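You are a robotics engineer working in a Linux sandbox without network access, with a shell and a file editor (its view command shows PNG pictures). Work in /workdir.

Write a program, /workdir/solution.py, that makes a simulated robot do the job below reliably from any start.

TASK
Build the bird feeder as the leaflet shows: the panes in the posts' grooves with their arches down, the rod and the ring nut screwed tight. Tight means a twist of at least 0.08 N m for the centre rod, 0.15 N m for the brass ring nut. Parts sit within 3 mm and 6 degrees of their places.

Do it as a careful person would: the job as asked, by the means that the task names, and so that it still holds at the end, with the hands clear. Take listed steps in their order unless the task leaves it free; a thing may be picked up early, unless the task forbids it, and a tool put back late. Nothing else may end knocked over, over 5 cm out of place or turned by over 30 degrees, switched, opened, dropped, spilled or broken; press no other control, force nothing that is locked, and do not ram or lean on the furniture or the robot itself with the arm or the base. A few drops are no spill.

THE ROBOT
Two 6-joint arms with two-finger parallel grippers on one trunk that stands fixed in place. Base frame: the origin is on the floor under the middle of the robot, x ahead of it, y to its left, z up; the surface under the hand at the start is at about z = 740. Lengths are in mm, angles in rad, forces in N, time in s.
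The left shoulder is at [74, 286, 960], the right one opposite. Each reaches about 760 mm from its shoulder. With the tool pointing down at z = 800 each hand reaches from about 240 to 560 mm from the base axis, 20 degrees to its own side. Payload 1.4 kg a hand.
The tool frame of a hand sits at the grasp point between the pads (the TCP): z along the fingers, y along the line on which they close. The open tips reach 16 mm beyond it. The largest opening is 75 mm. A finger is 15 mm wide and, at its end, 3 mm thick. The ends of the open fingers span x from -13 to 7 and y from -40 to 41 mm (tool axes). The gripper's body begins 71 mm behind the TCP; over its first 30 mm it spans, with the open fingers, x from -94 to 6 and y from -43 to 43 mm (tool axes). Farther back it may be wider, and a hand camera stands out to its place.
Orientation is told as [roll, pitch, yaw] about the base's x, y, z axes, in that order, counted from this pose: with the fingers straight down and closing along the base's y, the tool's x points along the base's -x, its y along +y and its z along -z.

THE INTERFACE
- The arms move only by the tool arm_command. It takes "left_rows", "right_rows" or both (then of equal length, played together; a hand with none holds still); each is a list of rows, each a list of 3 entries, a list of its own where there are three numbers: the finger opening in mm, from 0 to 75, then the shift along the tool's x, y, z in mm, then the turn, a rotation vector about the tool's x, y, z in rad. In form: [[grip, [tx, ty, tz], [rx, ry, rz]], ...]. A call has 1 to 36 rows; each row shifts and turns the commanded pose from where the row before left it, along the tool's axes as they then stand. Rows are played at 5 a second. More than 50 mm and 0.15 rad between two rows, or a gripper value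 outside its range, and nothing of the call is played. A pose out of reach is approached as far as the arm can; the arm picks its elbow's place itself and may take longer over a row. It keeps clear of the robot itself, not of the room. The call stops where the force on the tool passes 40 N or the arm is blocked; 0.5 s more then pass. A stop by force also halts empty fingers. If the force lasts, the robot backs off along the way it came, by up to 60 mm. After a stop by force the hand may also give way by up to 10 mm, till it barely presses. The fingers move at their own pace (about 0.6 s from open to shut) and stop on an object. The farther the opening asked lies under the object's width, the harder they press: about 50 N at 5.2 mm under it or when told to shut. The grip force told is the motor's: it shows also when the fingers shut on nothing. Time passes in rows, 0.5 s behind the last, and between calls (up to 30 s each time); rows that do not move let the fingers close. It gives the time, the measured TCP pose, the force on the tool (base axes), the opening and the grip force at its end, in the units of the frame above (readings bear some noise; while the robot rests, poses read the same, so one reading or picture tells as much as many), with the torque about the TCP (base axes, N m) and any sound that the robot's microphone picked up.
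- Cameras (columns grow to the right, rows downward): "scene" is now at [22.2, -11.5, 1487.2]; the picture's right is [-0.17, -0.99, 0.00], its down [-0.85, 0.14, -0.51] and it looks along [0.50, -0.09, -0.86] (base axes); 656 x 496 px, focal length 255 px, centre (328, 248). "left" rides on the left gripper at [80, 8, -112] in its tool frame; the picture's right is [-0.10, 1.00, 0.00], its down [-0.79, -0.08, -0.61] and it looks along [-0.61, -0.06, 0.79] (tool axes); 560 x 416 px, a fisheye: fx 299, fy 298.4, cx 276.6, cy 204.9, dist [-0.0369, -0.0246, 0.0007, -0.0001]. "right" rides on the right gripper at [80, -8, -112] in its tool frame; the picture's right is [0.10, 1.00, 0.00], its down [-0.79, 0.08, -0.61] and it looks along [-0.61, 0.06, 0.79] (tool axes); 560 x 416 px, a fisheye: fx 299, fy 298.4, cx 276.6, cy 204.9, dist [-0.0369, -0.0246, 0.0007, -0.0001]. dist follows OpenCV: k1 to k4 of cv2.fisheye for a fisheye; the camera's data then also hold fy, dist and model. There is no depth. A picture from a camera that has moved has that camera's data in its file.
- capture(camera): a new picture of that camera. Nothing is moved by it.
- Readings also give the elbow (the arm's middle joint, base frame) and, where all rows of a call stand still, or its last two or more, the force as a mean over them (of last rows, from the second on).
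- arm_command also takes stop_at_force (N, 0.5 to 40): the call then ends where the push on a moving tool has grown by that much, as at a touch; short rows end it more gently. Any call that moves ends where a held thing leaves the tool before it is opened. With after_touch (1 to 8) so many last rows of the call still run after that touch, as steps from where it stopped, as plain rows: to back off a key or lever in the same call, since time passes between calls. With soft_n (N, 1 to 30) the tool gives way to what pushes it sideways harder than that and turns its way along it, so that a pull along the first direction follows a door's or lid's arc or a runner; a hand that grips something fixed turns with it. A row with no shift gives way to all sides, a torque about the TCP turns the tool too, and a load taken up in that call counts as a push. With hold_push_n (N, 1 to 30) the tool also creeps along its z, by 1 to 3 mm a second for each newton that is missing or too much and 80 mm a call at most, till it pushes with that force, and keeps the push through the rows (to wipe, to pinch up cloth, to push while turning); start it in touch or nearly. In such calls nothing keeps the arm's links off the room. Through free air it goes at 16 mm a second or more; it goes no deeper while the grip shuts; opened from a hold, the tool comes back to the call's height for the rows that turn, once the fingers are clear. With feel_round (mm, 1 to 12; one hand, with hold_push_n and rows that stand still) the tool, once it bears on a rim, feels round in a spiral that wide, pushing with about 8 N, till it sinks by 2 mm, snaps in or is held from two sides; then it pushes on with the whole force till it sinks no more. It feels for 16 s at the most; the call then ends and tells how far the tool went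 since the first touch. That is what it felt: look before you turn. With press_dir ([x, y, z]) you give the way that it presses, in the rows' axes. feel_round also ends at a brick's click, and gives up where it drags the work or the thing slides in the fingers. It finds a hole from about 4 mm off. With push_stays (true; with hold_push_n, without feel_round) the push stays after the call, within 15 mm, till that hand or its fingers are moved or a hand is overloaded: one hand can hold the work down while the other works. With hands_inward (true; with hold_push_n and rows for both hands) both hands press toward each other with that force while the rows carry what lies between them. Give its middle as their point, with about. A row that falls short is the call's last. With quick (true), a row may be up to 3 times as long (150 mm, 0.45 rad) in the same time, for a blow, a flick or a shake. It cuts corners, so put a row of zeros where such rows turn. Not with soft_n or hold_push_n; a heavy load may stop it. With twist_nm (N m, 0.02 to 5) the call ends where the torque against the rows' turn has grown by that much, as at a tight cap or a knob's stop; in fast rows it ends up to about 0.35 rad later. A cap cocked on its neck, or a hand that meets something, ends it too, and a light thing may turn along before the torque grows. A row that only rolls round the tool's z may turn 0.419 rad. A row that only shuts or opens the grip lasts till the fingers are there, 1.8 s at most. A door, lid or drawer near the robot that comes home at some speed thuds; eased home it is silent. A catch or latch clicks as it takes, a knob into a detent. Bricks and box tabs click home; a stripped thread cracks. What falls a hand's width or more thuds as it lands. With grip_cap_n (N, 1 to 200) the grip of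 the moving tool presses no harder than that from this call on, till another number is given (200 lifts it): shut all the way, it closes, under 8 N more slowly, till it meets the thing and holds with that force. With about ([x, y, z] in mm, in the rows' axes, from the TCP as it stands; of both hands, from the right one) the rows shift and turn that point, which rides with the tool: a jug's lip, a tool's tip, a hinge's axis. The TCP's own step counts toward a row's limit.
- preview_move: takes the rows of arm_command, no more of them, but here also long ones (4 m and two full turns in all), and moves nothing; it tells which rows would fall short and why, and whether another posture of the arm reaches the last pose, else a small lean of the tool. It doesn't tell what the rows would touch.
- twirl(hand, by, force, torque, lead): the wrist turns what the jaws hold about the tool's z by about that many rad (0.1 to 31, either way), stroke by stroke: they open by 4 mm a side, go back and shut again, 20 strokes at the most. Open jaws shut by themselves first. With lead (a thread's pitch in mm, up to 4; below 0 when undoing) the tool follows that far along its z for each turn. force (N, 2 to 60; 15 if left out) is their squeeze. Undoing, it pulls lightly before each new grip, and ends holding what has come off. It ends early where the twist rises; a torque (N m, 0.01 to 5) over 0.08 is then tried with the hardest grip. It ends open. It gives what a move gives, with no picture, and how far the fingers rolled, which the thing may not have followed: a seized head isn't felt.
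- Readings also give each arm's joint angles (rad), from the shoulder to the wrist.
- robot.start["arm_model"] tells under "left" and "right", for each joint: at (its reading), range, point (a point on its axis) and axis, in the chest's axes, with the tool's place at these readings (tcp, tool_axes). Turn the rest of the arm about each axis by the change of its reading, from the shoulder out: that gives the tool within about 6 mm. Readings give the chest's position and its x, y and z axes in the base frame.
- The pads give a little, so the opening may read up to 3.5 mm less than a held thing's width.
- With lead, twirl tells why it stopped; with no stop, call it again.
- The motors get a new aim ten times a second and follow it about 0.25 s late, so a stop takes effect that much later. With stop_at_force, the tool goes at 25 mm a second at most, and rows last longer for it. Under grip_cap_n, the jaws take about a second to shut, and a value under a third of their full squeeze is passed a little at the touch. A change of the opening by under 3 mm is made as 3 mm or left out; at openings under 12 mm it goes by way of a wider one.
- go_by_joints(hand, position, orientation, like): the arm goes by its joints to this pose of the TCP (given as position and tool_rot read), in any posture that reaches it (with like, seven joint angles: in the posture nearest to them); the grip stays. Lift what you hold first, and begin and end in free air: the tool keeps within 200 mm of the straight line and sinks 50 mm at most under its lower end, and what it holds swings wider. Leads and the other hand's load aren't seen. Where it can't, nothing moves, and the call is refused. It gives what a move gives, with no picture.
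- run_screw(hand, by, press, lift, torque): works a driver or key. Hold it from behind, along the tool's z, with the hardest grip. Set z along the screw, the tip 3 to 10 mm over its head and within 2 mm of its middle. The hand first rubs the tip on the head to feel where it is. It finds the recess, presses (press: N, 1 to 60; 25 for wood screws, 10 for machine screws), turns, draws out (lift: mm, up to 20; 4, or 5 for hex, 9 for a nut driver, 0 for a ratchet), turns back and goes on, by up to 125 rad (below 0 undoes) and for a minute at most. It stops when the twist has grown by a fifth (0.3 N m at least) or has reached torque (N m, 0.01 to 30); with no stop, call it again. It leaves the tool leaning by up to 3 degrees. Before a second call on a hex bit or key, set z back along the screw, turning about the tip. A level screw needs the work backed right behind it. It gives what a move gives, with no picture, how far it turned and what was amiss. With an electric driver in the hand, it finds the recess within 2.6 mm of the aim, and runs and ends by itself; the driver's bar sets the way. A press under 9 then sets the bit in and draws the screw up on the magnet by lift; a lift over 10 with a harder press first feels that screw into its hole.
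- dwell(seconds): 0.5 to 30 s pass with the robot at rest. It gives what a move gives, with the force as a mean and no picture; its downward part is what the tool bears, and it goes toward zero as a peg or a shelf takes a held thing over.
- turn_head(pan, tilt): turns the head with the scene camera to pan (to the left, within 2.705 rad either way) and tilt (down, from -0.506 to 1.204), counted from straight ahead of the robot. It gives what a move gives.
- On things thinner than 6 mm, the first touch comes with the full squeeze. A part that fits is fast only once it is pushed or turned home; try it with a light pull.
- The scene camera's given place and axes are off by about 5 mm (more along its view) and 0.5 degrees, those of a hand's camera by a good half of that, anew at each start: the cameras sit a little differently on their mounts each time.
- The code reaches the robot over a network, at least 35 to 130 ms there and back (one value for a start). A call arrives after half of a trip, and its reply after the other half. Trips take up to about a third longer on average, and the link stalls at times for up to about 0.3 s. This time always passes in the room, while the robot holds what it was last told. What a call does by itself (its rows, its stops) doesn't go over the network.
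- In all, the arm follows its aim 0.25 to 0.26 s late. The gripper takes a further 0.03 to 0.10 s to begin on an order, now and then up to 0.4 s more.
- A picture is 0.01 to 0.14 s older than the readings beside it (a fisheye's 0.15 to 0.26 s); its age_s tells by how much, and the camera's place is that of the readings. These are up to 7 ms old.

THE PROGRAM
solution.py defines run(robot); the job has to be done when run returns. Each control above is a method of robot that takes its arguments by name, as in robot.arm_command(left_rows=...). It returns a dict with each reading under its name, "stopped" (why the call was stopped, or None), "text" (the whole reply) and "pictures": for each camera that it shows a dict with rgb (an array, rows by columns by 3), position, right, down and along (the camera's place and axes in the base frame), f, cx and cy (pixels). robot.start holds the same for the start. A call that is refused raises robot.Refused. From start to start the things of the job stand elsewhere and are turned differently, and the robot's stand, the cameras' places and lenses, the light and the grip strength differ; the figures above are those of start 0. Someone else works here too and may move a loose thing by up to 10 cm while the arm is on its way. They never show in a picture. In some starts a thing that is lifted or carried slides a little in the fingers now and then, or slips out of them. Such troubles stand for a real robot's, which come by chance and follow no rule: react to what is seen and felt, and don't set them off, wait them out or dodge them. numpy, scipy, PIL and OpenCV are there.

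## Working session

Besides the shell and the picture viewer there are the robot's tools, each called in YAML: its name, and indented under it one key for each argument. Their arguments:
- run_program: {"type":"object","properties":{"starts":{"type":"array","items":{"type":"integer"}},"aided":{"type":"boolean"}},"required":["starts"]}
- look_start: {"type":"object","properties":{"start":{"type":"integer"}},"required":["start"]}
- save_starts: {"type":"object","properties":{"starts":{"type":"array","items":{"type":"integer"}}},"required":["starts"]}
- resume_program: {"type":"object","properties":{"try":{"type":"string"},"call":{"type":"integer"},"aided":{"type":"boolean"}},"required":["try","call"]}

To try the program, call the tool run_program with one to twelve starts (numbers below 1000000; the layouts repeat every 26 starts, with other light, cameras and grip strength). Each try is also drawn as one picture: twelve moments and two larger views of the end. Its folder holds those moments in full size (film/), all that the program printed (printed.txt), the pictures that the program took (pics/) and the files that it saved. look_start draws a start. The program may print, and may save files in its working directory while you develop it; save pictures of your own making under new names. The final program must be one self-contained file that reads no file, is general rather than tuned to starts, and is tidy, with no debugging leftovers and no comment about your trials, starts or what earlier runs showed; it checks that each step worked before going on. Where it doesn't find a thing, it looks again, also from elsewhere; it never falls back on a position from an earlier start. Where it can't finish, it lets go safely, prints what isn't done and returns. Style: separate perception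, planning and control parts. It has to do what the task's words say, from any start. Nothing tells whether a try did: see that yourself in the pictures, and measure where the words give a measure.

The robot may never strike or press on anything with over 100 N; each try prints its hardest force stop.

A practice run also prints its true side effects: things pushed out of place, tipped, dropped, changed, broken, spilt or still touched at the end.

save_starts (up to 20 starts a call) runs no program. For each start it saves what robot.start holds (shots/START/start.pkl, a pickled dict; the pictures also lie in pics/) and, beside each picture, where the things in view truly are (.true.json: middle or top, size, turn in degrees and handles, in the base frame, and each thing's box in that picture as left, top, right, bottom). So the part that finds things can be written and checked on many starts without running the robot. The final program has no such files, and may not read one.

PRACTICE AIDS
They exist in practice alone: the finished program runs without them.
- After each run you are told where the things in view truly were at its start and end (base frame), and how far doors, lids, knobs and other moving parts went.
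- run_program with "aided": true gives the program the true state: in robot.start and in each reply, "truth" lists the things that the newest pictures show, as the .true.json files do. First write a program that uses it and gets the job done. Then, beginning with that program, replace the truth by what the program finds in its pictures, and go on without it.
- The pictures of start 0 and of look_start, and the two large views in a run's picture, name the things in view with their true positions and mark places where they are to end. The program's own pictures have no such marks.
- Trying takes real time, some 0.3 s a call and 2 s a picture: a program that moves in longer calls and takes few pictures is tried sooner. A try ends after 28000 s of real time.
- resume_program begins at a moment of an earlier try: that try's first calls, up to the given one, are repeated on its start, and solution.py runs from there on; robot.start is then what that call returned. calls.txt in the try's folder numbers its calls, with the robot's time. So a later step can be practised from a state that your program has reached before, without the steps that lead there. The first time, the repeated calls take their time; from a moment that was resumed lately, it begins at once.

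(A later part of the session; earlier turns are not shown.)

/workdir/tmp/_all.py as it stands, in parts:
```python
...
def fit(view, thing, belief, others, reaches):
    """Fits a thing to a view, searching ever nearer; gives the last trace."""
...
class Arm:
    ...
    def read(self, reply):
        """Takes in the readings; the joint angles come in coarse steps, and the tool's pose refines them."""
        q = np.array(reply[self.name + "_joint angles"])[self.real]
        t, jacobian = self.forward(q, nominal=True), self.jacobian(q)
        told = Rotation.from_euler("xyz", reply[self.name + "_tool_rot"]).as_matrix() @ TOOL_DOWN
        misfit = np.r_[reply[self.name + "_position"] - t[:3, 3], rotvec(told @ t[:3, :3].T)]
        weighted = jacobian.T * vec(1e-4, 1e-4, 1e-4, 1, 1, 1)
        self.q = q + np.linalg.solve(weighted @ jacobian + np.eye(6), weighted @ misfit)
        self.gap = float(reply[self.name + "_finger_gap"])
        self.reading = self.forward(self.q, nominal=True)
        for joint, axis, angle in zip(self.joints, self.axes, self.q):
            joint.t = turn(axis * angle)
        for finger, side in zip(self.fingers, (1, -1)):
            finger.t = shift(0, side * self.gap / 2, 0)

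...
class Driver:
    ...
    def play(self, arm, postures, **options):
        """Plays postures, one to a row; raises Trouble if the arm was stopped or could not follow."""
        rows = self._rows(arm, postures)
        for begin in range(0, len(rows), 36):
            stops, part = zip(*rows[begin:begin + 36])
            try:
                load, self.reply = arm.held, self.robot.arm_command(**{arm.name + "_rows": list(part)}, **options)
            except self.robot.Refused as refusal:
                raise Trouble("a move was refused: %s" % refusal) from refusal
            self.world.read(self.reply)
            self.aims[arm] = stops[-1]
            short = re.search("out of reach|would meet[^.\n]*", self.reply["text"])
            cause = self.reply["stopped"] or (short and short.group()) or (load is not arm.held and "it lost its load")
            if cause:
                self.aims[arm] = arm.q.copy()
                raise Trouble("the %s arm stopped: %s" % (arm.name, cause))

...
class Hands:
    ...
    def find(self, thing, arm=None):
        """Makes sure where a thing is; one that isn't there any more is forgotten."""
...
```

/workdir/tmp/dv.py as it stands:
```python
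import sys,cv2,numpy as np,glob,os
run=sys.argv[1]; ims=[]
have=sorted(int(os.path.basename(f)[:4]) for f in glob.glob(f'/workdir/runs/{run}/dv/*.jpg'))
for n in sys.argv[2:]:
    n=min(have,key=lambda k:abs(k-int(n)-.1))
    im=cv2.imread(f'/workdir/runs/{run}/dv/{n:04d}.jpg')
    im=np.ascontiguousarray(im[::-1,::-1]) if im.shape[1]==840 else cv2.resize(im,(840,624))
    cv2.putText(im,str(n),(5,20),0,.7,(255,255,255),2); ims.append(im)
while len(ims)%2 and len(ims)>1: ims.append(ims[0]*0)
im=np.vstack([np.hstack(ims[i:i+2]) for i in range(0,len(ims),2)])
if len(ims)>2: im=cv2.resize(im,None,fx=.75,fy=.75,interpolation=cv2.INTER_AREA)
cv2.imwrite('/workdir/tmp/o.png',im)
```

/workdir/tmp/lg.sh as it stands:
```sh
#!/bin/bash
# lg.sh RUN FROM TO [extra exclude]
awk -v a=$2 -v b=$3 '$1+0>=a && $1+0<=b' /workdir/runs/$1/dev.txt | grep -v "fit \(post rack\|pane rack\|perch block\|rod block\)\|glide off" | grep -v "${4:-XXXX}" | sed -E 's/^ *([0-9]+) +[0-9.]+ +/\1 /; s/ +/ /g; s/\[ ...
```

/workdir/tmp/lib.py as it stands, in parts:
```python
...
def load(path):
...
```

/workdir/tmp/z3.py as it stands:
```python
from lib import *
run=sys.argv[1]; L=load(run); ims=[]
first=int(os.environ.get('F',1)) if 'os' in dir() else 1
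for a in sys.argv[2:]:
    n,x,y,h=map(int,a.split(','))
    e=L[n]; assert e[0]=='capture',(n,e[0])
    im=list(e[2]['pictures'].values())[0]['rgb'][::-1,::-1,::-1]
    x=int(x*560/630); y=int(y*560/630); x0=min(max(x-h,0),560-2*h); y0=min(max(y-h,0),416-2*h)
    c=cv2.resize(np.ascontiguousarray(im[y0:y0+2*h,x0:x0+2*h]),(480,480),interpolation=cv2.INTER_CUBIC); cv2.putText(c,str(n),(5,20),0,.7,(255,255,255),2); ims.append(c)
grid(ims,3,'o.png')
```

```bash
cd /workdir; cat src/d_vision.py
```

```text
# ======================================================================================================================
# Perception: pictures, edges and the fitting of poses
# ======================================================================================================================

class Node:
    """A pose that hangs on a parent's; with a shape it is a thing that can be seen and hit."""

    def __init__(self, t, parent=None, shape=None, name=""):
        self.t, self.parent, self.shape, self.name = t, parent, shape, name

    def world(self):
        return self.t if self.parent is None else self.parent.world() @ self.t

    def hangs_on(self, other):
        return self is other or (self.parent is not None and self.parent.hangs_on(other))


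def relative(node, reference):
    """A node's pose in the frame of another, or of the room."""
    return node.world() if reference is None else inv(reference.world()) @ node.world()


def camera_pose(picture):
    u, _, vt = np.linalg.svd(np.stack([picture["right"], picture["down"], picture["along"]], 1))
    return pose(picture["position"], u @ vt)


class View:
    """One picture and the camera's node (x right, y down, z along)."""

    def __init__(self, picture, node):
        self.node = node
        self.rgb = picture["rgb"].astype(np.float32)
        self.focal = vec(picture["f"], picture.get("fy", picture["f"]))
        self.centre = vec(picture["cx"], picture["cy"])
        self.dist = np.array(picture["dist"], float) if picture.get("model") == "fisheye" else None
        self.size = np.array(self.rgb.shape[1::-1])

    def _stretch(self, angle):
        a2, k = angle * angle, self.dist
        return 1 + a2 * (k[0] + a2 * (k[1] + a2 * (k[2] + a2 * k[3])))

    def pixels(self, c):
        """Where points, given in the camera's axes, show."""
        if self.dist is None:
            return c[..., :2] / np.maximum(c[..., 2:], 1e-3) * self.focal + self.centre
        r = np.hypot(c[..., :1], c[..., 1:2]) + 1e-9
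        angle = np.minimum(np.arctan2(r, c[..., 2:]), 1.4)
        return c[..., :2] * (angle * self._stretch(angle) / r) * self.focal + self.centre

    def project(self, points):
        return self.pixels(carry(inv(self.node.world()), points))

    def rays(self, pixels):
        xy = (np.asarray(pixels, float) - self.centre) / self.focal
        depth = np.ones_like(xy[..., :1])
        if self.dist is not None:
            r = np.linalg.norm(xy, axis=-1, keepdims=True) + 1e-9
            angle = r
            for _ in range(10):
                angle = r / self._stretch(angle)
            xy, depth = xy * np.sin(angle) / r, np.cos(angle)
        return unit(np.concatenate([xy, depth], -1)) @ self.node.world()[:3, :3].T

    def eye(self):
        return self.node.world()[:3, 3]

    def on_level(self, pixels, z):
        rays, eye = self.rays(pixels), self.eye()
        return eye + rays * (z - eye[2]) / np.minimum(rays[..., 2:], -1e-3)

    def inside(self, pixels, margin=4):
        within = ((pixels > margin) & (pixels < self.size - 1 - margin)).all(-1)
        if self.dist is not None:
            within &= np.linalg.norm((pixels - self.centre) / self.focal, axis=-1) < 0.9
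        return within

    def sample(self, pixels):
        return cv2.remap(self.rgb, pixels.astype(np.float32), None, cv2.INTER_LINEAR, borderMode=cv2.BORDER_REPLICATE)


def likeness(rgb, colour):
    """A value that is higher on a thing of this colour than on what may lie behind it."""
    r, g, b = np.moveaxis(np.log(rgb + 12.0), -1, 0)
    if colour in ("wood", "copper"):
        return r - b
    if colour == "red":
        return 2 * (r - g)
    if colour == "green":
        return 2 * g - r - b - np.abs(r - b) * 0.5
    if colour == "glass":
        return 2 * (g - r) - 2 * np.maximum(b - g, 0)
    if colour in ("yellow", "brass"):
        return (r + g) / 2 - b
    if colour == "blue":
        return b - r
    return -(r + g + b) / 3


class Trace:
    """The visible edge points of one thing in one view, and the edges that the picture has near them."""

    def __init__(self, view, thing, others):
        self.view, self.thing = view, thing
        t, eye = thing.world(), view.eye()
        points, along, outward, off, kind = thing.shape.outline(carry(inv(t), eye))
        world = carry(t, points)
        pixels = view.project(world)
        tangent = view.project(world + along @ t[:3, :3].T) - pixels
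        out = view.project(world + outward @ t[:3, :3].T) - pixels
        normal = unit(tangent[:, ::-1] * (1, -1))
        normal *= np.where((normal * out).sum(1) < 0, -1, 1)[:, None]
        scale = view.focal[0] / np.linalg.norm(world - eye, axis=1)
        keep = view.inside(pixels) & (np.linalg.norm(tangent, axis=1) > 0.25 * scale)
        lifted = world + unit(eye - world) * 1.2 + off @ t[:3, :3].T
        for other in others:
            back = inv(other.world())
            if keep.any() and in_front(other.shape, carry(back, eye), carry(back, lifted[keep])):
                swell = 0.0 if other is thing else 1.0
                keep[keep] = ~other.shape.hides(carry(back, eye), carry(back, lifted[keep]), swell)
        self.points, self.kind, self.normal, self.pixels = points[keep], kind[keep], normal[keep], pixels[keep]
        self.found, self.strength = self.pixels.copy(), np.zeros(len(self.points))

    def responses(self, reach):
        """How much each place on each point's normal, in half pixels, looks like that point's edge."""
        s = np.arange(-2 * reach - 6, 2 * reach + 7) / 2
        rgb = self.view.sample(self.pixels[:, None] + s[None, :, None] * self.normal[:, None])
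        change = rgb[:, 4:-8] - rgb[:, 8:-4]
        contrast = np.sqrt((change ** 2).mean(2))
        like = likeness(rgb, self.thing.shape.colour)
        agrees = np.clip((like[:, 2:-10] - like[:, 10:-2]) / 0.2, 0, 1)
        lit = change[..., 0] if self.thing.shape.colour == "wood" else change.mean(2)
        kind = self.kind[:, None]
        slope = np.where(kind <= BRINK, np.maximum(lit, 0), contrast)
        return s[6:-6], slope, slope / (slope + 15) * np.where(kind == SKIN, agrees, 1)

    def search(self, reach):
        if not len(self.points):
            return
        s, slope, score = self.responses(reach)
        peak = (slope[:, 1:-1] >= slope[:, :-2]) & (slope[:, 1:-1] > slope[:, 2:]) & (slope[:, 1:-1] > 5)
        score = score[:, 1:-1] * peak
        best = (score * np.exp(-0.7 * (s[1:-1] / reach) ** 2)).argmax(1)
        rows = np.arange(len(best))
        a, b, c = (slope[rows, best + k] for k in range(3))
        at = s[best + 1] + np.clip(0.25 * (a - c) / np.minimum(a - 2 * b + c, -1e-6), -0.25, 0.25)
        self.found = self.pixels + at[:, None] * self.normal
        self.strength = np.where(score[rows, best] > 0.2, score[rows, best], 0)

    def misfit(self):
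        now = self.view.project(carry(self.thing.world(), self.points))
        return ((self.found - now) * self.normal).sum(1)

    def share(self, tolerance=1.0):
        """The share of the visible edge points that have an edge at their place; a few points count for less."""
        return float(((np.abs(self.misfit()) < tolerance) & (self.strength > 0)).sum()) / (len(self.points) + 6)

    def gradient(self):
        """The world points and how their misfit falls as they move."""
        world = carry(self.thing.world(), self.points)
        moved = self.view.project(world[:, None] + np.vstack([np.zeros(3), 0.1 * np.eye(3)]))
        return world, ((moved[:, 1:] - moved[:, :1]) * self.normal[:, None]).sum(2) / 0.1


def in_front(shape, eye, points):
    """Whether a shape's bounding ball meets any line of sight."""
    sight = points - eye
    s = np.clip(sight @ (shape.middle - eye) / (sight ** 2).sum(1), 0, 1)
    return bool((np.linalg.norm(eye + s[:, None] * sight - shape.middle, axis=1) < shape.radius + 2).any())


class Belief:
    """What is known of a thing's pose beforehand: its present value, and the covariance in its own axes."""

    def __init__(self, thing, covariance):
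        self.mean, self.covariance, self.weight = thing.t.copy(), covariance, np.linalg.inv(covariance)


def adjust(trace, belief, tolerance, rounds):
    """Moves a thing till its edge points lie on the edges found."""
    thing = trace.thing
    for _ in range(rounds if len(trace.points) else 0):
        misfit, (world, gradient), t = trace.misfit(), trace.gradient(), thing.world()
        weight = trace.strength * np.maximum(1 - (misfit / tolerance) ** 2, 0) ** 2 / max(0.3 * tolerance, 0.5) ** 2
        jacobian = np.c_[gradient @ t[:3, :3], cross(world - t[:3, 3], gradient) @ t[:3, :3]]
        belief.covariance = np.linalg.inv(jacobian.T @ (jacobian * weight[:, None]) + belief.weight)
        pull = jacobian.T @ (weight * misfit) - belief.weight @ offset(belief.mean, thing.t)
        thing.t = thing.t @ step(belief.covariance @ pull)


def fit(view, thing, belief, others, reaches):
    """Fits a thing to a view, searching ever nearer; gives the last trace."""
    for reach in reaches:
        trace = Trace(view, thing, others)
        trace.search(reach)
        adjust(trace, belief, 1.2 * reach, 2)
        adjust(trace, belief, max(0.6 * reach, 1.3), 2)
    return trace


def slide_into_place(view, thing, belief, others, reach, turns):
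    """A first, coarse fit: the thing is moved by the slide and turn in the picture that lay it best on edges."""
    trace = Trace(view, thing, others)
    if len(trace.points) < 8:
        return
    swing = (trace.pixels - trace.pixels.mean(0))[:, ::-1] * (-1, 1)
    lever = (swing * trace.normal).sum(1)
    wide = int(1.42 * reach + np.abs(lever).max() * max(turns) + 2)
    score = cv2.blur(cv2.dilate(trace.responses(wide)[2].astype(np.float32), np.ones((1, 3), np.uint8)), (5, 1))
    slides = np.array(list(itertools.product(np.arange(-reach, reach + 0.1, max(1.0, reach / 14)), repeat=2)))
    rows = np.arange(0, len(lever), len(lever) // 300 + 1)
    totals = [score[rows, np.rint(2 * (slides @ trace.normal[rows].T + angle * lever[rows] + wide)).astype(int)].mean(1)
              for angle in turns] * (1 - 0.1 * (slides ** 2).sum(1) / reach ** 2)
    i, j = np.unravel_index(totals.argmax(), totals.shape)
    trace.found, trace.strength[:] = trace.pixels + slides[j] + turns[i] * swing, 100.0
    adjust(trace, belief, 4.0 * reach + 20, 3)
```

```bash
cd /workdir; python3 tmp/dv.py 025_start3 506 511 517 521 522 533; tmp/lg.sh 025_start3 493 535 "fit base\|fit.* pane\|fit.* frame" | head -70
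```

```text
493 approach
496 fit post R n51 sh0.79 su1 d[0 0 -0.1][-0 -1 -0]
498 fit post L n67 sh0.82 su1 d[-0.1 0.3 -0.1][0 0 -3]
498 fit post L n74 sh0.70 su11 d[-1 0.4 0.6][121 14 -10]
498 -> None h 121.8 err[0.38 -7.01][8 -13 -141] bias[0 0 0]
498 descend 117.50
500 fit post R n51 sh0.86 su2 d[-0.4 0.2 0 ][0 -1 -2]
501 fit post L n66 sh0.81 su1 d[-0.1 0.1 -0.1][0 0 -3]
501 fit post L n71 sh0.75 su4 d[-0.1 0 0.5][4 1 -2]
501 -> None h 119.7 err[-2.83 -0.57][14 4 -9] bias[1 0.3 0 ]
501 align 102.50 [0 0]
505 fit post R n43 sh0.69 su0 d[0.1 0 -0.2][-0 -1 0]
505 fit+ post R n43 sh0.67 su0 d[0.1 0 -0 ][-10 -5 13]
505 fit post R n6 sh0.25 su0 d[0.1 0.1 0.1][3 0 1]
506 fit post L n64 sh0.80 su1 d[-0.1 0.2 -0 ][0 -0 -2]
506 fit post L n65 sh0.73 su2 d[-0.1 0.1 0.3][-1 -1 -2]
506 -> None h 100.9 err[0.34 0.25][5 -0 5] bias[1.5 -1.9 -0.3]
506 probe 100.00
509 -> True h 88.7 err[-0.1 0.1][-8 -1 16] bias[1.5 -1.9 -0.3]
509 descend 1.00
511 fit post R n32 sh0.68 su0 d[0 -0 0.1][0 0 0]
511 fit+ post R n32 sh0.68 su0 d[-0 0 -0][2 -0 15]
511 fit post R n50 sh0.23 su2 d[0.1 0.1 -0 ][13 -4 -1]
511 fit+ post R n47 sh0.57 su6 d[-0.4 -2.5 -0 ][-8 -33 49]
512 fit post L n63 sh0.77 su1 d[-0 0.1 0 ][-0 -0 -1]
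512 fit post L n36 sh0.69 su5 d[-0.3 0 1 ][-2 -12 -12]
512 fit+ post L n37 sh0.77 su3 d[-0.5 -0 1.1][-14 -7 -49]
514 fit post R n19 sh0.72 su4 d[0.5 0.1 0.1][0 2 1]
514 fit post R n68 sh0.04 su0 d[0 0 0.1][-0 0 -0]
514 fit+ post R n72 sh0.15 su2 d[-0 -0.2 -0.2][-61 -5 54]
515 fit post L n64 sh0.67 su5 d[-0 0.4 0 ][0 0 -0]
515 fit+ post L n65 sh0.85 su3 d[0 1.2 0 ][10 36 -25]
515 fit post L n22 sh0.04 su0 d[-0 0 0][-0 0 0]
515 fit+ post L n16 sh0.45 su2 d[0.8 -0.2 -0 ][-16 57 -24]
517 fit post R n20 sh0.62 su5 d[0.5 0 -0.9][-1 -32 8]
517 fit post R n74 sh0.05 su0 d[0 0.1 0 ][-0 0 -2]
517 fit+ post R n68 sh0.16 su2 d[0.2 0.1 0.4][-109 8 14]
518 fit post L n65 sh0.86 su1 d[0.1 -0.3 -0 ][-4 -0 -7]
518 fit post L n16 sh0.05 su0 d[0 -0 -0][0 0 -0]
518 -> None h 0.2 err[-0.83 0.55][-3 1 -1] bias[2.7 -1.3 -0.3]
518 leave
518 let_go right 3.00
519 grip (11.00) right tcp[373.6 -9.9 865.7] gap11.0 F 0.0 M 0.03 0.01 spring -0.0
521 fit post L n65 sh0.83 su1 d[0.2 -0.1 -0.1][-3 -0 -5]
521 fit post L n19 sh0.04 su2 d[0.4 -0.3 -0 ][0 2 2]
522 fit post R n42 sh0.85 su5 d[-0.1 0 -0.2][1 -10 13]
522 fit post R n75 sh0.06 su0 d[-0 0 -0][0 -0 1]
522 fit+ post R n71 sh0.10 su2 d[0 0.2 0.1][-100 30 23]
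522 -> None h 0.1 err[-0.9 0.01][-4 2 1] bias[2.7 -1.3 -0.3]
522 CHECKPOINT pane
522 install frame
522 bring frame ([0 0 125])
522 take left[-22 44 20]z[0.68 -0 -0.73] frame
523 close_on left[-22 44 20]z[0.68 -0 -0.73] frame
528 grip (0,200.00) left tcp[307.8 265.9 761.3] gap26.8 F 57.3 M 0.01 -0.04 spring -0.01
530 approach
532 fit+ base L n46 sh0.67 su0 d[-0.6 -0.8 -0.2][-0 0 -2]
532 fit post L n29 sh0.74 su1 d[-0 -0.3 0 ][1 0 0]
532 fit post L n62 sh0.38 su1 d[-0.2 -0 0.2][0 -0 -0]
532 fit+ post L n62 sh0.40 su0 d[-0.3 0 0.1][3 -1 -1]
532 fit post L n110 sh0.09 su1 d[-0.1 0.5 -0.1][2 0 -3]
532 fit+ post L n90 sh0.17 su6 d[-0.2 0.7 0.2][-122 -138 -34]
534 fit post R n47 sh0.81 su1 d[0.1 0 0.1][0 1 -2]
534 fit post R n66 sh0.64 su3 d[-0.3 -0.4 -0 ][0 -0 1]
534 fit+ post R n65 sh0.66 su1 d[-0.3 -0.4 -0.2][-1 -3 25]
534 fit post R n18 sh0.54 su0 d[-0 -0 0.1][-0 0 -1]
534 fit post R n20 sh0.00 su0 d[0 0 0][0 0 0]
534 -> None h 97.9 err[-2.99 -0.14][5 13 3] bias[0 0 0]
534 descend 27.50
```

View /workdir/tmp/o.png

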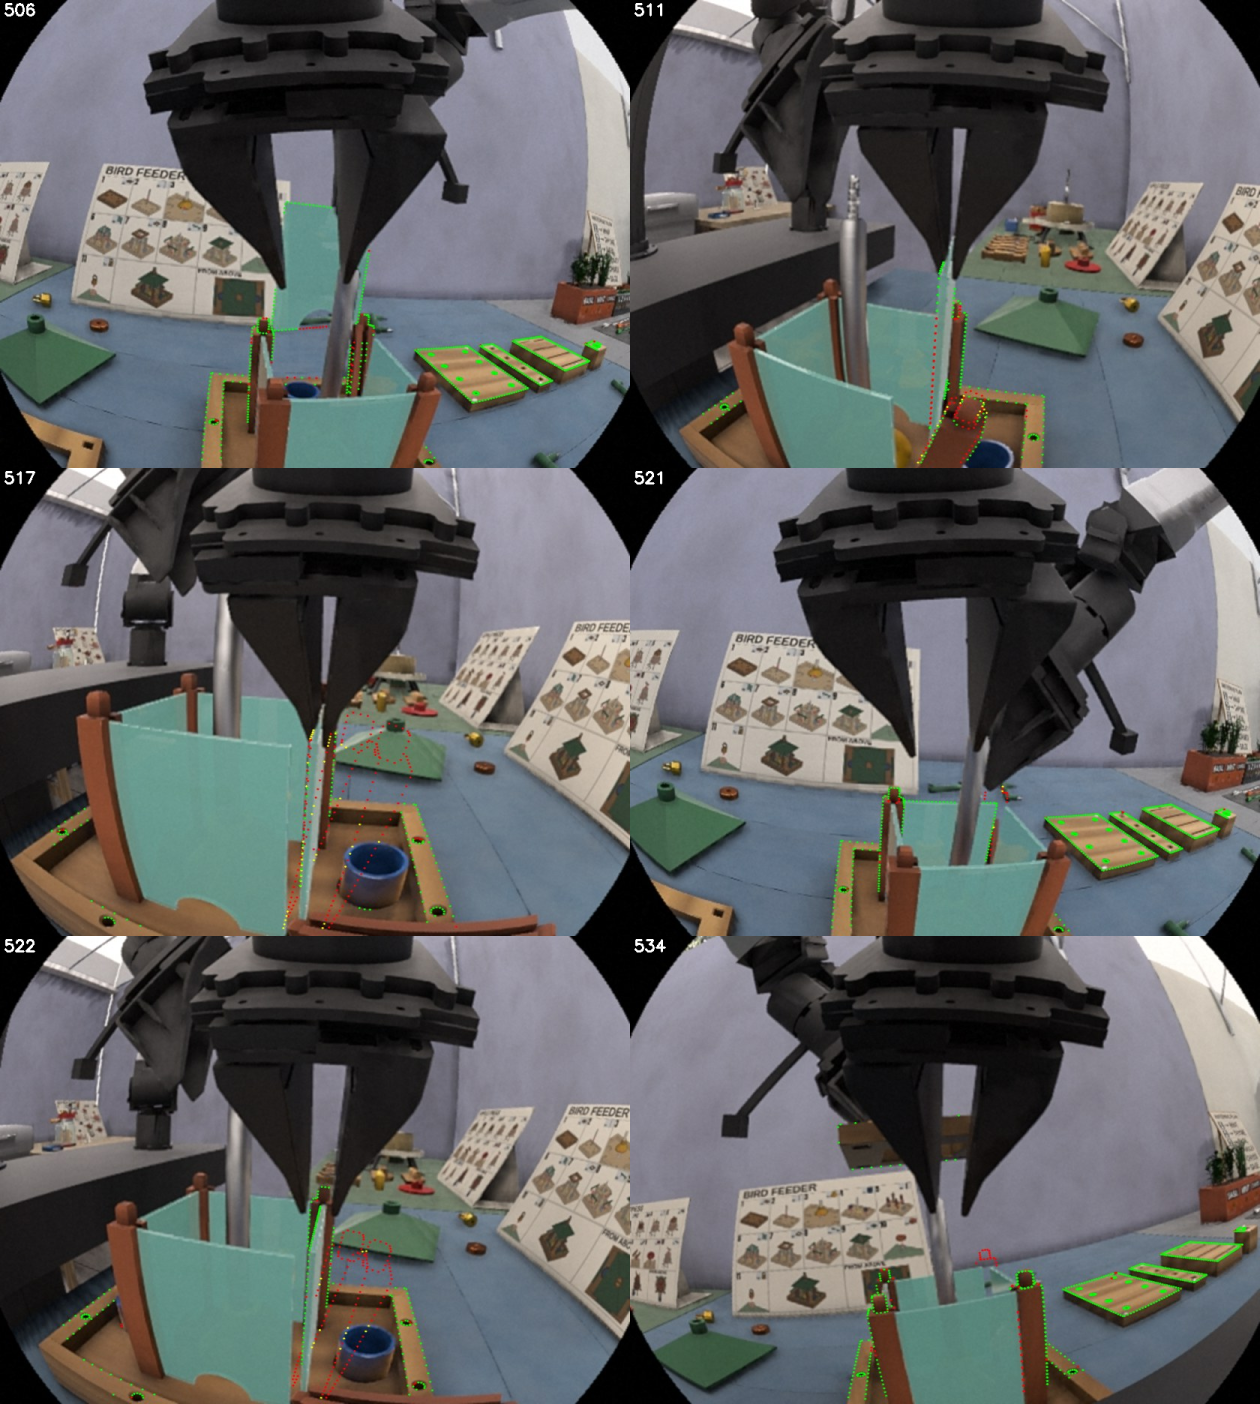

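```bash
cd /workdir; python3 tmp/dv.py 025_start3 474 480 484 485 498 505; tmp/lg.sh 025_start3 458 486 "fit base\|fit.* pane\|fit.* frame" | head -70
```

```text
458 approach
460 fit post R n56 sh0.71 su0 d[-0.1 0 0 ][-0 -1 -1]
462 fit post L n67 sh0.70 su3 d[0.2 -0.1 -0.3][-0 -2 3]
462 fit+ post L n75 sh0.80 su1 d[-0.1 0 -0.3][-33 -2 35]
462 fit post L n77 sh0.80 su1 d[-0 -0 0.2][1 -0 4]
462 -> None h 122.0 err[3.47 2.74][7 -2 -0] bias[0 0 0]
462 descend 117.50
464 fit post R n47 sh0.89 su0 d[0 0 -0.1][-0 0 0]
465 fit post L n67 sh0.71 su2 d[0.2 -0 -0.2][-0 -1 2]
465 fit post L n77 sh0.78 su0 d[0 -0.1 0.1][-0 -0 2]
465 -> None h 119.1 err[-0.39 -0.98][2 2 3] bias[0.2 0.6 0 ]
465 align 102.50 [0 0]
468 fit post R n4 sh0.40 su1 d[-0.1 0.2 -0.1][-0 -1 -0]
468 fit post R n52 sh0.79 su0 d[0 0 -0.1][-0 0 -1]
469 fit post L n65 sh0.79 su1 d[0.1 0 -0.2][-0 -1 2]
469 fit post L n69 sh0.75 su0 d[-0 -0 0.1][0 -0 2]
469 -> None h 102.9 err[-0.67 0.56][-1 -1 1] bias[-0.4 2 -1.1]
469 probe 100.00
472 -> True h 92.3 err[0.84 0.07][1 -3 2] bias[-0.4 2 -1.1]
472 descend 1.00
474 fit post R n46 sh0.71 su1 d[0.1 0 0.1][-0 1 1]
474 fit post R n40 sh0.74 su0 d[-0 -0 0][0 1 1]
475 fit post L n63 sh0.77 su1 d[0.1 0 -0.1][-0 -0 1]
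475 fit post L n49 sh0.71 su1 d[-0 -0 0.1][0 -0 -0]
477 fit post R n66 sh0.75 su1 d[0.1 0 0.1][-0 1 1]
477 fit post R n21 sh0.70 su3 d[0.3 0 -0.1][0 1 -1]
478 fit post L n63 sh0.80 su3 d[0.3 0 -0.1][-0 -0 1]
478 fit post L n39 sh0.76 su1 d[0 -0.2 0.1][-0 0 -1]
480 fit post R n79 sh0.79 su14 d[-0 0.1 0.1][-6 1 2]
480 fit post R n2 sh0.00 su0 d[0 0 0][-0 0 -0]
481 fit post L n63 sh0.88 su3 d[0.3 0 -0.1][-0 0 1]
481 fit post L n50 sh0.68 su4 d[-0.1 0.3 -0 ][-1 -0 1]
481 fit+ post L n49 sh0.73 su9 d[-0.4 0.4 0.9][65 -159 49]
481 -> None h 3.4 err[-0.64 1.15][9 4 4] bias[0.4 1.2 -1.1]
481 leave
481 let_go right 3.00
482 grip (11.00) right tcp[316.5 -41.2 868.7] gap11.0 F 0.0 M 0.17 0.02 spring 0.04
484 fit post L n67 sh0.88 su1 d[0.2 0.1 -0.1][-0 -0 3]
484 fit post L n50 sh0.16 su0 d[-0.1 0 0 ][-0 -0 -0]
484 fit+ post L n58 sh0.36 su3 d[0.6 -0.6 -0.2][38 99 -14]
485 fit post R n82 sh0.80 su2 d[0.1 -0.5 0.1][1 0 1]
485 fit post R n28 sh0.47 su0 d[-0.2 -0 0 ][-0 -0 0]
485 fit+ post R n19 sh0.68 su5 d[0.3 -0.3 0.5][143 -4 -33]
485 -> None h 0.1 err[-0.03 0.36][-3 -10 9] bias[0.4 1.2 -1.1]
485 CHECKPOINT pane
485 install pane
485 bring pane ([45 -0 25])
485 take right[14 -0 100]z[-0.68 0 -0.73] pane
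486 close_on right[14 -0 100]z[-0.68 0 -0.73] pane
```

View /workdir/tmp/o.png

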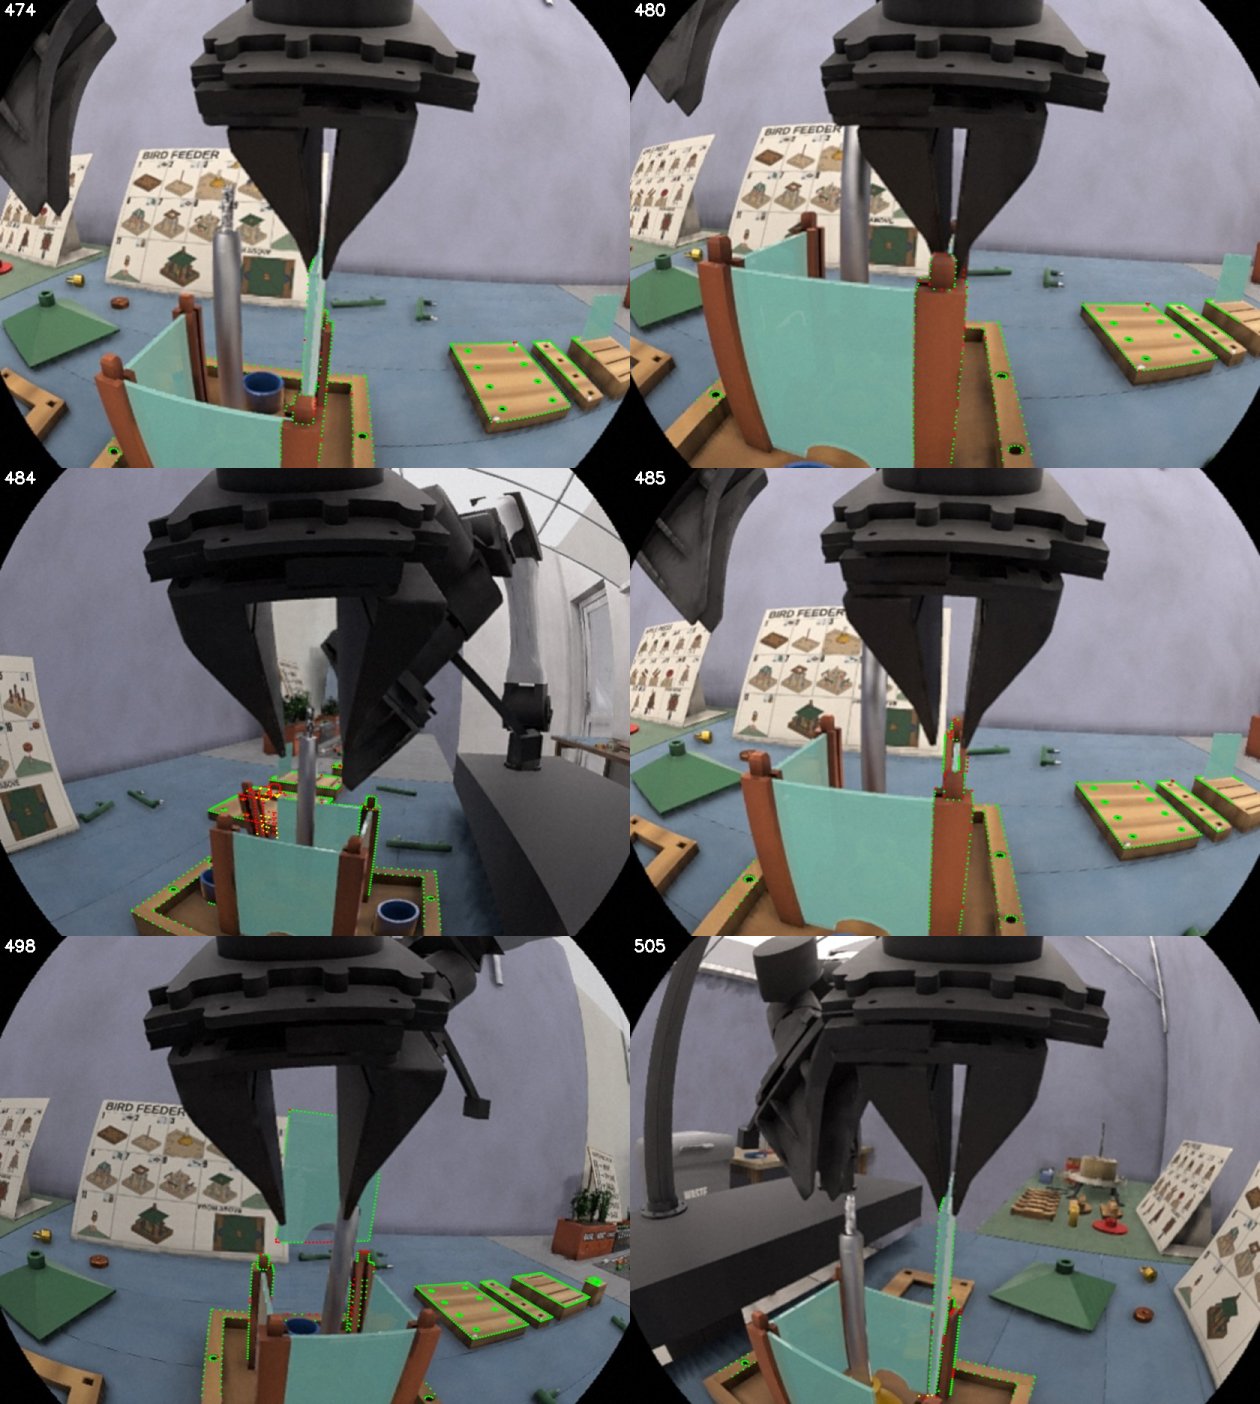

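```bash
cd /workdir/tmp; cat > p4.py <<'EOF'
from lib import *
L=load(sys.argv[1]); a,b=int(sys.argv[2]),int(sys.argv[3]); arm=sys.argv[4]
for n in range(a,b+1):
    name,kw,r,tag=L[n]
    if name=='arm_command':
        print(n,list(kw)[0][:5],len(list(kw.values())[0]),*[np.array(r[arm+k]) for k in ('_position','_tool_rot','_force','_moment')],r[arm+'_finger_gap'],r['text'][r['text'].find('sound'):][:60] if 'sound' in r['text'] else '')
EOF
python3 p4.py 025_start3 469 484 right; python3 z3.py 025_start3 478,300,330,70 481,300,330,70 484,300,350,70 477,310,330,60 480,310,260,40 485,320,300,40
```

```text
470 right 2 [324.1 -48.2 959.6] [ 0.012 -0.708 -0.016] [ 0.5 -0.6  0.9] [-0.04  0.07  0.  ] 2.0 
471 right 2 [324.5 -47.7 957.3] [ 0.014 -0.711 -0.017] [-0.1 -0.2  0.9] [ 0.   -0.01 -0.01] 2.0 
472 right 2 [324.  -48.1 954.3] [ 0.012 -0.708 -0.015] [-0.1 -1.3 -0.3] [ 0.   -0.01  0.03] 2.0 
473 right 7 [325.4 -48.3 923.3] [ 0.016 -0.71  -0.021] [-0.1  1.3  2.6] [-0.06  0.01 -0.07] 2.0 
476 right 7 [324.5 -48.  893. ] [ 0.016 -0.71  -0.021] [ 0.7  1.2 -0.1] [-0.01  0.01 -0.02] 2.0 
479 right 6 [323.8 -47.6 866.6] [ 0.021 -0.714 -0.058] [-0.8 -2.2  1.9] [-0.09  0.05  0.17] 2.0 
482 right 1 [324.2 -47.3 866.4] [ 0.028 -0.716 -0.067] [ 0.1 -0.5  0.7] [-0.05  0.    0.02] 11.0 
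483 right 4 [301.1 -44.5 893.3] [ 0.031 -0.717 -0.067] [ 0.   0.2 -0.9] [0.01 0.01 0.05] 11.0 
```

View /workdir/tmp/o.png

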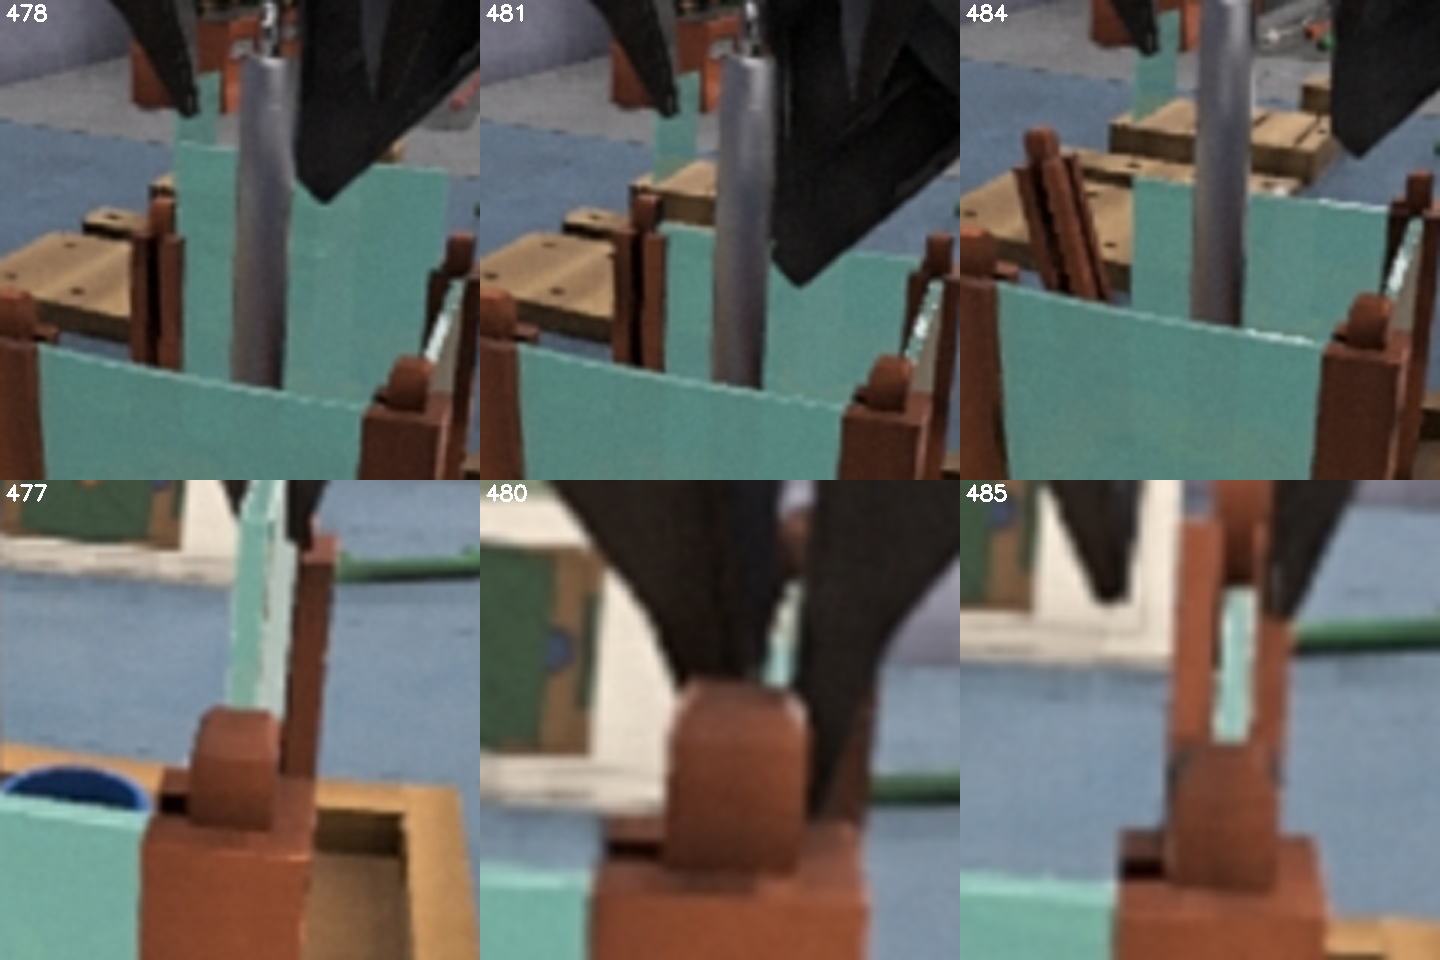

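```bash
cd /workdir/tmp; ./lg.sh 025_start3 472 486 | grep "base\|pane"; cat an17.py; python3 - <<'EOF'
from lib import *
L=load('025_start3')
for n in (473,476,479,483):
    print(n); print(np.array([r[1]+r[2] for r in L[n][1]['right_rows']]))
    print(L[n][2]['right_joint angles'])
EOF
```

```text
474 fit base R n72 sh0.91 su3 d[0.7 -0.8 -0.3][-0 -0 -3]
474 fit pane R n34 sh0.82 su0 d[0 0 0.1][0 -0 -1]
475 fit base L n109 sh0.90 su2 d[-0 -0.1 0.2][-0 0 0]
475 fit pane L n47 sh0.58 su0 d[-0.2 -0.1 0 ][-0 0 -0]
475 fit+ pane L n50 sh0.62 su0 d[-0.5 -1.2 0.3][-12 3 2]
477 fit base R n79 sh0.93 su1 d[-0.1 0 -0.1][-0 1 -1]
477 fit pane R n12 sh0.67 su0 d[0 -0 0][0 -0 0]
478 fit base L n110 sh0.93 su1 d[0 -0.1 0.1][-0 0 0]
478 fit pane L n25 sh0.55 su1 d[-0.1 0 0.1][-0 -1 -0]
478 fit+ pane L n26 sh0.72 su0 d[-0.5 1.2 -1.6][16 1 39]
480 fit base R n83 sh0.92 su6 d[-0.7 0.8 -0.6][1 1 -0]
481 fit base L n109 sh0.92 su1 d[0 -0 0.1][-0 1 0]
481 fit pane L n11 sh0.29 su2 d[0.3 0.8 0.3][8 -3 11]
484 fit base L n110 sh0.94 su1 d[0.1 -0.1 0.1][-0 0 1]
484 fit pane L n17 sh0.70 su2 d[-0 0.2 0.2][-2 -6 30]
485 fit base R n88 sh0.94 su1 d[-0.2 0.5 0.2][1 -0 -1]
485 fit pane R n8 sh0.57 su1 d[-0 0.2 -0.1][-2 -4 -23]
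485 CHECKPOINT pane
485 install pane
485 bring pane ([45 -0 25])
485 take right[14 -0 100]z[-0.68 0 -0.73] pane
486 close_on right[14 -0 100]z[-0.68 0 -0.73] pane
from lib import *
L=load(sys.argv[1]); first=int(sys.argv[2]); a,b=int(sys.argv[3]),int(sys.argv[4])
def rd(r,s): return pose(r[s+'_position'],Rotation.from_euler('xyz',r[s+'_tool_rot']).as_matrix()@TOOL_DOWN)
cmd={}
for i,(n,kw,r,tag) in enumerate(L):
    if 'left_position' not in r: continue
    for s in ('left','right'):
        if s not in cmd: cmd[s]=rd(r,s)
        rows=kw.get(s+'_rows')
        if rows:
            for g,t,w in rows: cmd[s]=cmd[s]@pose(t,rot(w))
            m=rd(r,s)
            if a<=i+first<=b: print(i+first,s,len(rows),r['time'],'meas-cmd',(m[:3,3]-cmd[s][:3,3]).round(1),(rotvec(m[:3,:3]@cmd[s][:3,:3].T)*1000).round(),r['stopped'],r[s+'_force'])
473
[[ 4.051 -0.04   4.705 -0.     0.    -0.   ]
 [ 3.301 -0.015  3.76  -0.     0.    -0.   ]
 [ 3.3   -0.016  3.759 -0.     0.    -0.   ]
 [ 3.299 -0.016  3.759 -0.     0.    -0.   ]
 [ 3.298 -0.016  3.758 -0.     0.    -0.   ]
 [ 3.297 -0.016  3.757 -0.     0.    -0.   ]
 [ 0.     0.     0.     0.     0.     0.   ]]
[0.922, 0.08, 0.0, 2.051, 0.531, 2.117, 0.801]
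476
[[ 3.682 -1.038  4.616  0.001 -0.001  0.001]
 [ 3.3   -0.017  3.75  -0.     0.    -0.   ]
 [ 3.299 -0.017  3.749 -0.     0.    -0.   ]
 [ 3.298 -0.017  3.748 -0.     0.    -0.   ]
 [ 3.297 -0.017  3.747 -0.     0.    -0.   ]
 [ 3.296 -0.017  3.746 -0.     0.    -0.   ]
 [ 0.     0.     0.     0.     0.     0.   ]]
[0.925, 0.124, 0.0, 2.133, 0.405, 2.117, 0.803]
479
[[ 4.487  0.721  3.938  0.015  0.001  0.039]
 [ 3.726 -0.105  4.253 -0.     0.    -0.   ]
 [ 3.725 -0.105  4.252 -0.     0.    -0.   ]
 [ 3.723 -0.105  4.251 -0.     0.    -0.   ]
 [ 3.722 -0.105  4.25  -0.     0.    -0.   ]
 [ 0.     0.     0.     0.     0.     0.   ]]
[0.932, 0.182, 0.0, 2.18, 0.318, 2.136, 0.845]
483
[[ -5.18    3.521 -14.027  -0.009  -0.011   0.003]
 [  0.343  -0.349 -16.196   0.001  -0.     -0.   ]
 [  0.186  -0.228  -9.335   0.     -0.     -0.   ]
 [  0.      0.      0.      0.      0.      0.   ]]
[0.997, 0.094, 0.0, 2.159, 0.457, 2.164, 0.918]
```

```bash
cd /workdir/tmp; cat > p5.py <<'EOF'
import re,glob,sys,numpy as np
pat=re.compile(r' *(\d+) +[\d.]+ +fit(\+?) (.*) ([LRS]) n(\d+) sh([\d.]+) su(\d+) d\[(.*)\]\[(.*)\]')
for f in sorted(glob.glob(f'/workdir/runs/{sys.argv[1]}_start*/dev.txt')):
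    rows=[m.groups() for m in map(pat.match,open(f)) if m]
    for i,(a,b) in enumerate(zip(rows,rows[1:])):
        if b[1] and not a[1] and a[2]==b[2] and a[0]==b[0]:
            s0,s1,su0,su1=float(a[5]),float(b[5]),int(a[6]),int(b[6])
            if s1>max(.45,s0+(-.05 if su0>20 else .15)) and su1<30 and a[2] not in('post',):
                print(f.split('_')[-1][5:-8],a[0],a[2],a[3],'n',a[4],b[4],s0,s1,'su',su0,su1,np.array(b[7].split(),float),np.array(b[8].split(),float).astype(int))
EOF
python3 p5.py 025 | sed -E 's/ +/ /g; s/\[ /[/g'
```

```text
1 302 cup L n 73 74 0.2 0.56 su 11 0 [-1.3 0.8 -2.6] [9 29 13]
1 319 cup R n 31 31 0.3 0.62 su 1 1 [0.2 -0.5 -1.8] [-41 75 -1]
10 321 cup L n 66 67 0.5 0.74 su 3 0 [1.4 1. 0.1] [57 -67 -1]
10 330 cup R n 50 50 0.64 0.82 su 6 1 [-1.3 -2.5 -1.8] [-46 -6 0]
10 606 pane L n 23 23 0.38 0.76 su 1 0 [0. -0.1 -1.1] [9 4 -1]
10 657 perch L n 48 52 0.63 0.81 su 3 1 [1.9 1.1 -3.2] [54 -65 13]
11 67 rod R n 106 113 0.62 0.82 su 8 2 [-6.9 2.8 -4.2] [29 19 -34]
11 68 rod L n 84 95 0.38 0.77 su 1 2 [-9.5 -6.2 1.6] [-51 104 29]
11 74 rod L n 90 89 0.09 0.8 su 1 3 [-48.1 0.6 -1.4] [4 317 2]
11 79 rod R n 94 89 0.62 0.81 su 6 3 [-28.3 -16.6 -7.5] [-98 151 1]
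11 210 cup L n 74 72 0.41 0.6 su 22 0 [-0.2 -0.1 -1.7] [10 -35 -1]
11 215 cup L n 64 62 0.54 0.72 su 2 0 [1.7 1.5 -0.6] [29 -2 2]
2 303 cup R n 46 39 0.46 0.67 su 0 1 [-2.3 3.1 0.4] [96 81 1]
2 305 cup L n 65 65 0.45 0.7 su 5 1 [2.3 -2.7 0.2] [-89 -83 -4]
2 559 pane L n 24 23 0.33 0.66 su 1 0 [0. -0.2 -1.3] [12 -2 1]
2 671 pane R n 85 82 0.58 0.85 su 4 1 [-3.5 1.9 -0.6] [11 1 -31]
2 732 base R n 91 91 0.44 0.77 su 12 7 [-2.6 2.2 -2.1] [3 0 7]
3 214 cup R n 67 66 0.53 0.78 su 4 3 [3.6 -2.1 -3.5] [-4 50 52]
3 478 pane L n 25 26 0.55 0.72 su 1 0 [-0.5 1.2 -1.6] [16 1 39]
3 682 frame L n 136 138 0.72 0.78 su 25 0 [0.1 -0.5 -0.9] [-16 -7 -1]
5 102 rod R n 105 101 0.58 0.89 su 3 1 [17. -7.9 2.4] [-55 -114 9]
5 287 cup L n 46 44 0.65 0.82 su 9 1 [-2.7 1.4 -2. ] [33 31 0]
5 306 cup R n 49 50 0.51 0.71 su 2 0 [-2.4 -0.1 -0.3] [-6 71 -1]
5 308 cup L n 66 66 0.51 0.68 su 5 0 [3. 0.8 0.3] [23 -81 14]
5 472 pane L n 22 24 0.36 0.7 su 0 4 [-9.8 -4.2 3.3] [-27 117 141]
6 333 base R n 277 277 0.89 0.89 su 28 22 [3. -1.8 0.7] [-6 -12 2]
6 600 pane L n 23 27 0.41 0.67 su 0 0 [0.5 -0.9 -0.5] [4 -34 12]
6 721 base R n 75 73 0.33 0.8 su 9 4 [1.7 5.1 -1.2] [0 1 -1]
6 798 base L n 48 45 0.54 0.73 su 6 2 [-3. -2.7 0.1] [0 -1 -20]
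6 801 base L n 73 72 0.16 0.73 su 3 2 [1.9 1.7 -1.1] [0 0 16]
8 507 pane L n 59 60 0.75 0.76 su 32 2 [-14.4 1.1 5.5] [1 190 -60]
8 620 base R n 66 65 0.21 0.8 su 4 6 [-1.7 -2. -2.2] [0 -2 1]
```

```bash
cd /workdir/tmp; ./lg.sh 025_start11 55 100 "fit base" | head -70; python3 dv.py 025_start11 65 67 68 74 75 79
```

```text
56 grip (0,200.00) right tcp[422.2 -362.1 892.6] gap12.9 F 50.2 M 0.02 0.02 spring -0.0
58 fit rod R n109 sh0.77 su1 d[-2.3 -3 0.5][-22 19 6]
58 approach
60 fit rod R n109 sh0.67 su1 d[-1.3 -0.6 -0.1][-5 11 1]
60 fit+ rod R n106 sh0.76 su1 d[10.8 4.4 3.4][38 -88 -35]
62 fit rod L n94 sh0.83 su1 d[2.3 1.2 -0.1][5 -6 0]
62 -> None h 24.6 err[-4.86 -8.26][-22 16 -11] bias[0 0 0]
62 descend 27.50
62 -> None h 24.6 err[-4.86 -8.26][-22 16 -11] bias[0 0 0]
62 align 12.50 [0 0]
67 fit rod R n106 sh0.62 su8 d[-0.5 4.7 -0.3][35 -1 -5]
67 fit+ rod R n113 sh0.82 su2 d[-6.9 2.8 -4.2][29 19 -34]
68 fit rod L n84 sh0.38 su1 d[-1.1 -0.4 -0.4][-5 14 6]
68 fit+ rod L n95 sh0.77 su2 d[-9.5 -6.2 1.6][-51 104 29]
73 fit rod R n106 sh0.76 su1 d[0 2.5 -0.4][18 0 58]
74 fit rod L n90 sh0.09 su1 d[0.2 -0 -0.2][-0 2 -9]
74 fit+ rod L n89 sh0.80 su3 d[-48.1 0.6 -1.4][4 317 2]
75 TROUBLE the rod doesn't come onto its line
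76 install rod
76 bring rod ([0 0 25])
76 approach
79 fit rod R n94 sh0.62 su6 d[-0.7 -11 0.2][-74 6 -32]
79 fit+ rod R n89 sh0.81 su3 d[-28.3 -16.6 -7.5][-98 151 1]
81 fit rod L n85 sh0.70 su9 d[-1.5 0.9 0.4][1 37 -16]
81 -> None h 11.9 err[-29.64 -9.74][-88 189 -15] bias[0 0 0]
81 descend 27.50
81 -> None h 11.9 err[-29.64 -9.74][-88 189 -15] bias[0 0 0]
81 align 12.50 [0 0]
86 fit rod R n87 sh0.78 su2 d[-0.4 -1.6 -0.4][-11 -0 -5]
87 fit rod L n106 sh0.79 su1 d[-0.1 0.1 0.1][-1 2 3]
91 fit rod R n87 sh0.77 su1 d[-0.2 0 -0.2][-0 -1 1]
92 fit rod L n105 sh0.82 su0 d[0.2 0.2 -0.1][-1 -1 -0]
92 -> None h 12.8 err[0.58 -0.35][-0 -3 -3] bias[-1.6 -1.8 1.3]
92 probe 10.00
94 -> True h 5.6 err[0.18 -0.18][2 -1 0] bias[-1.6 -1.8 1.3]
94 descend 5.00
94 -> None h 5.6 err[0.18 -0.18][2 -1 0] bias[-1.6 -1.8 1.3]
94 start [0 0 30.6]
97 let_go right 13.50 12.00
98 grip (25.50) right tcp[312.7 134.4 933.9] gap25.5 F 0.1 M -0.02 -0.02 spring -0.02
99 tighten
```

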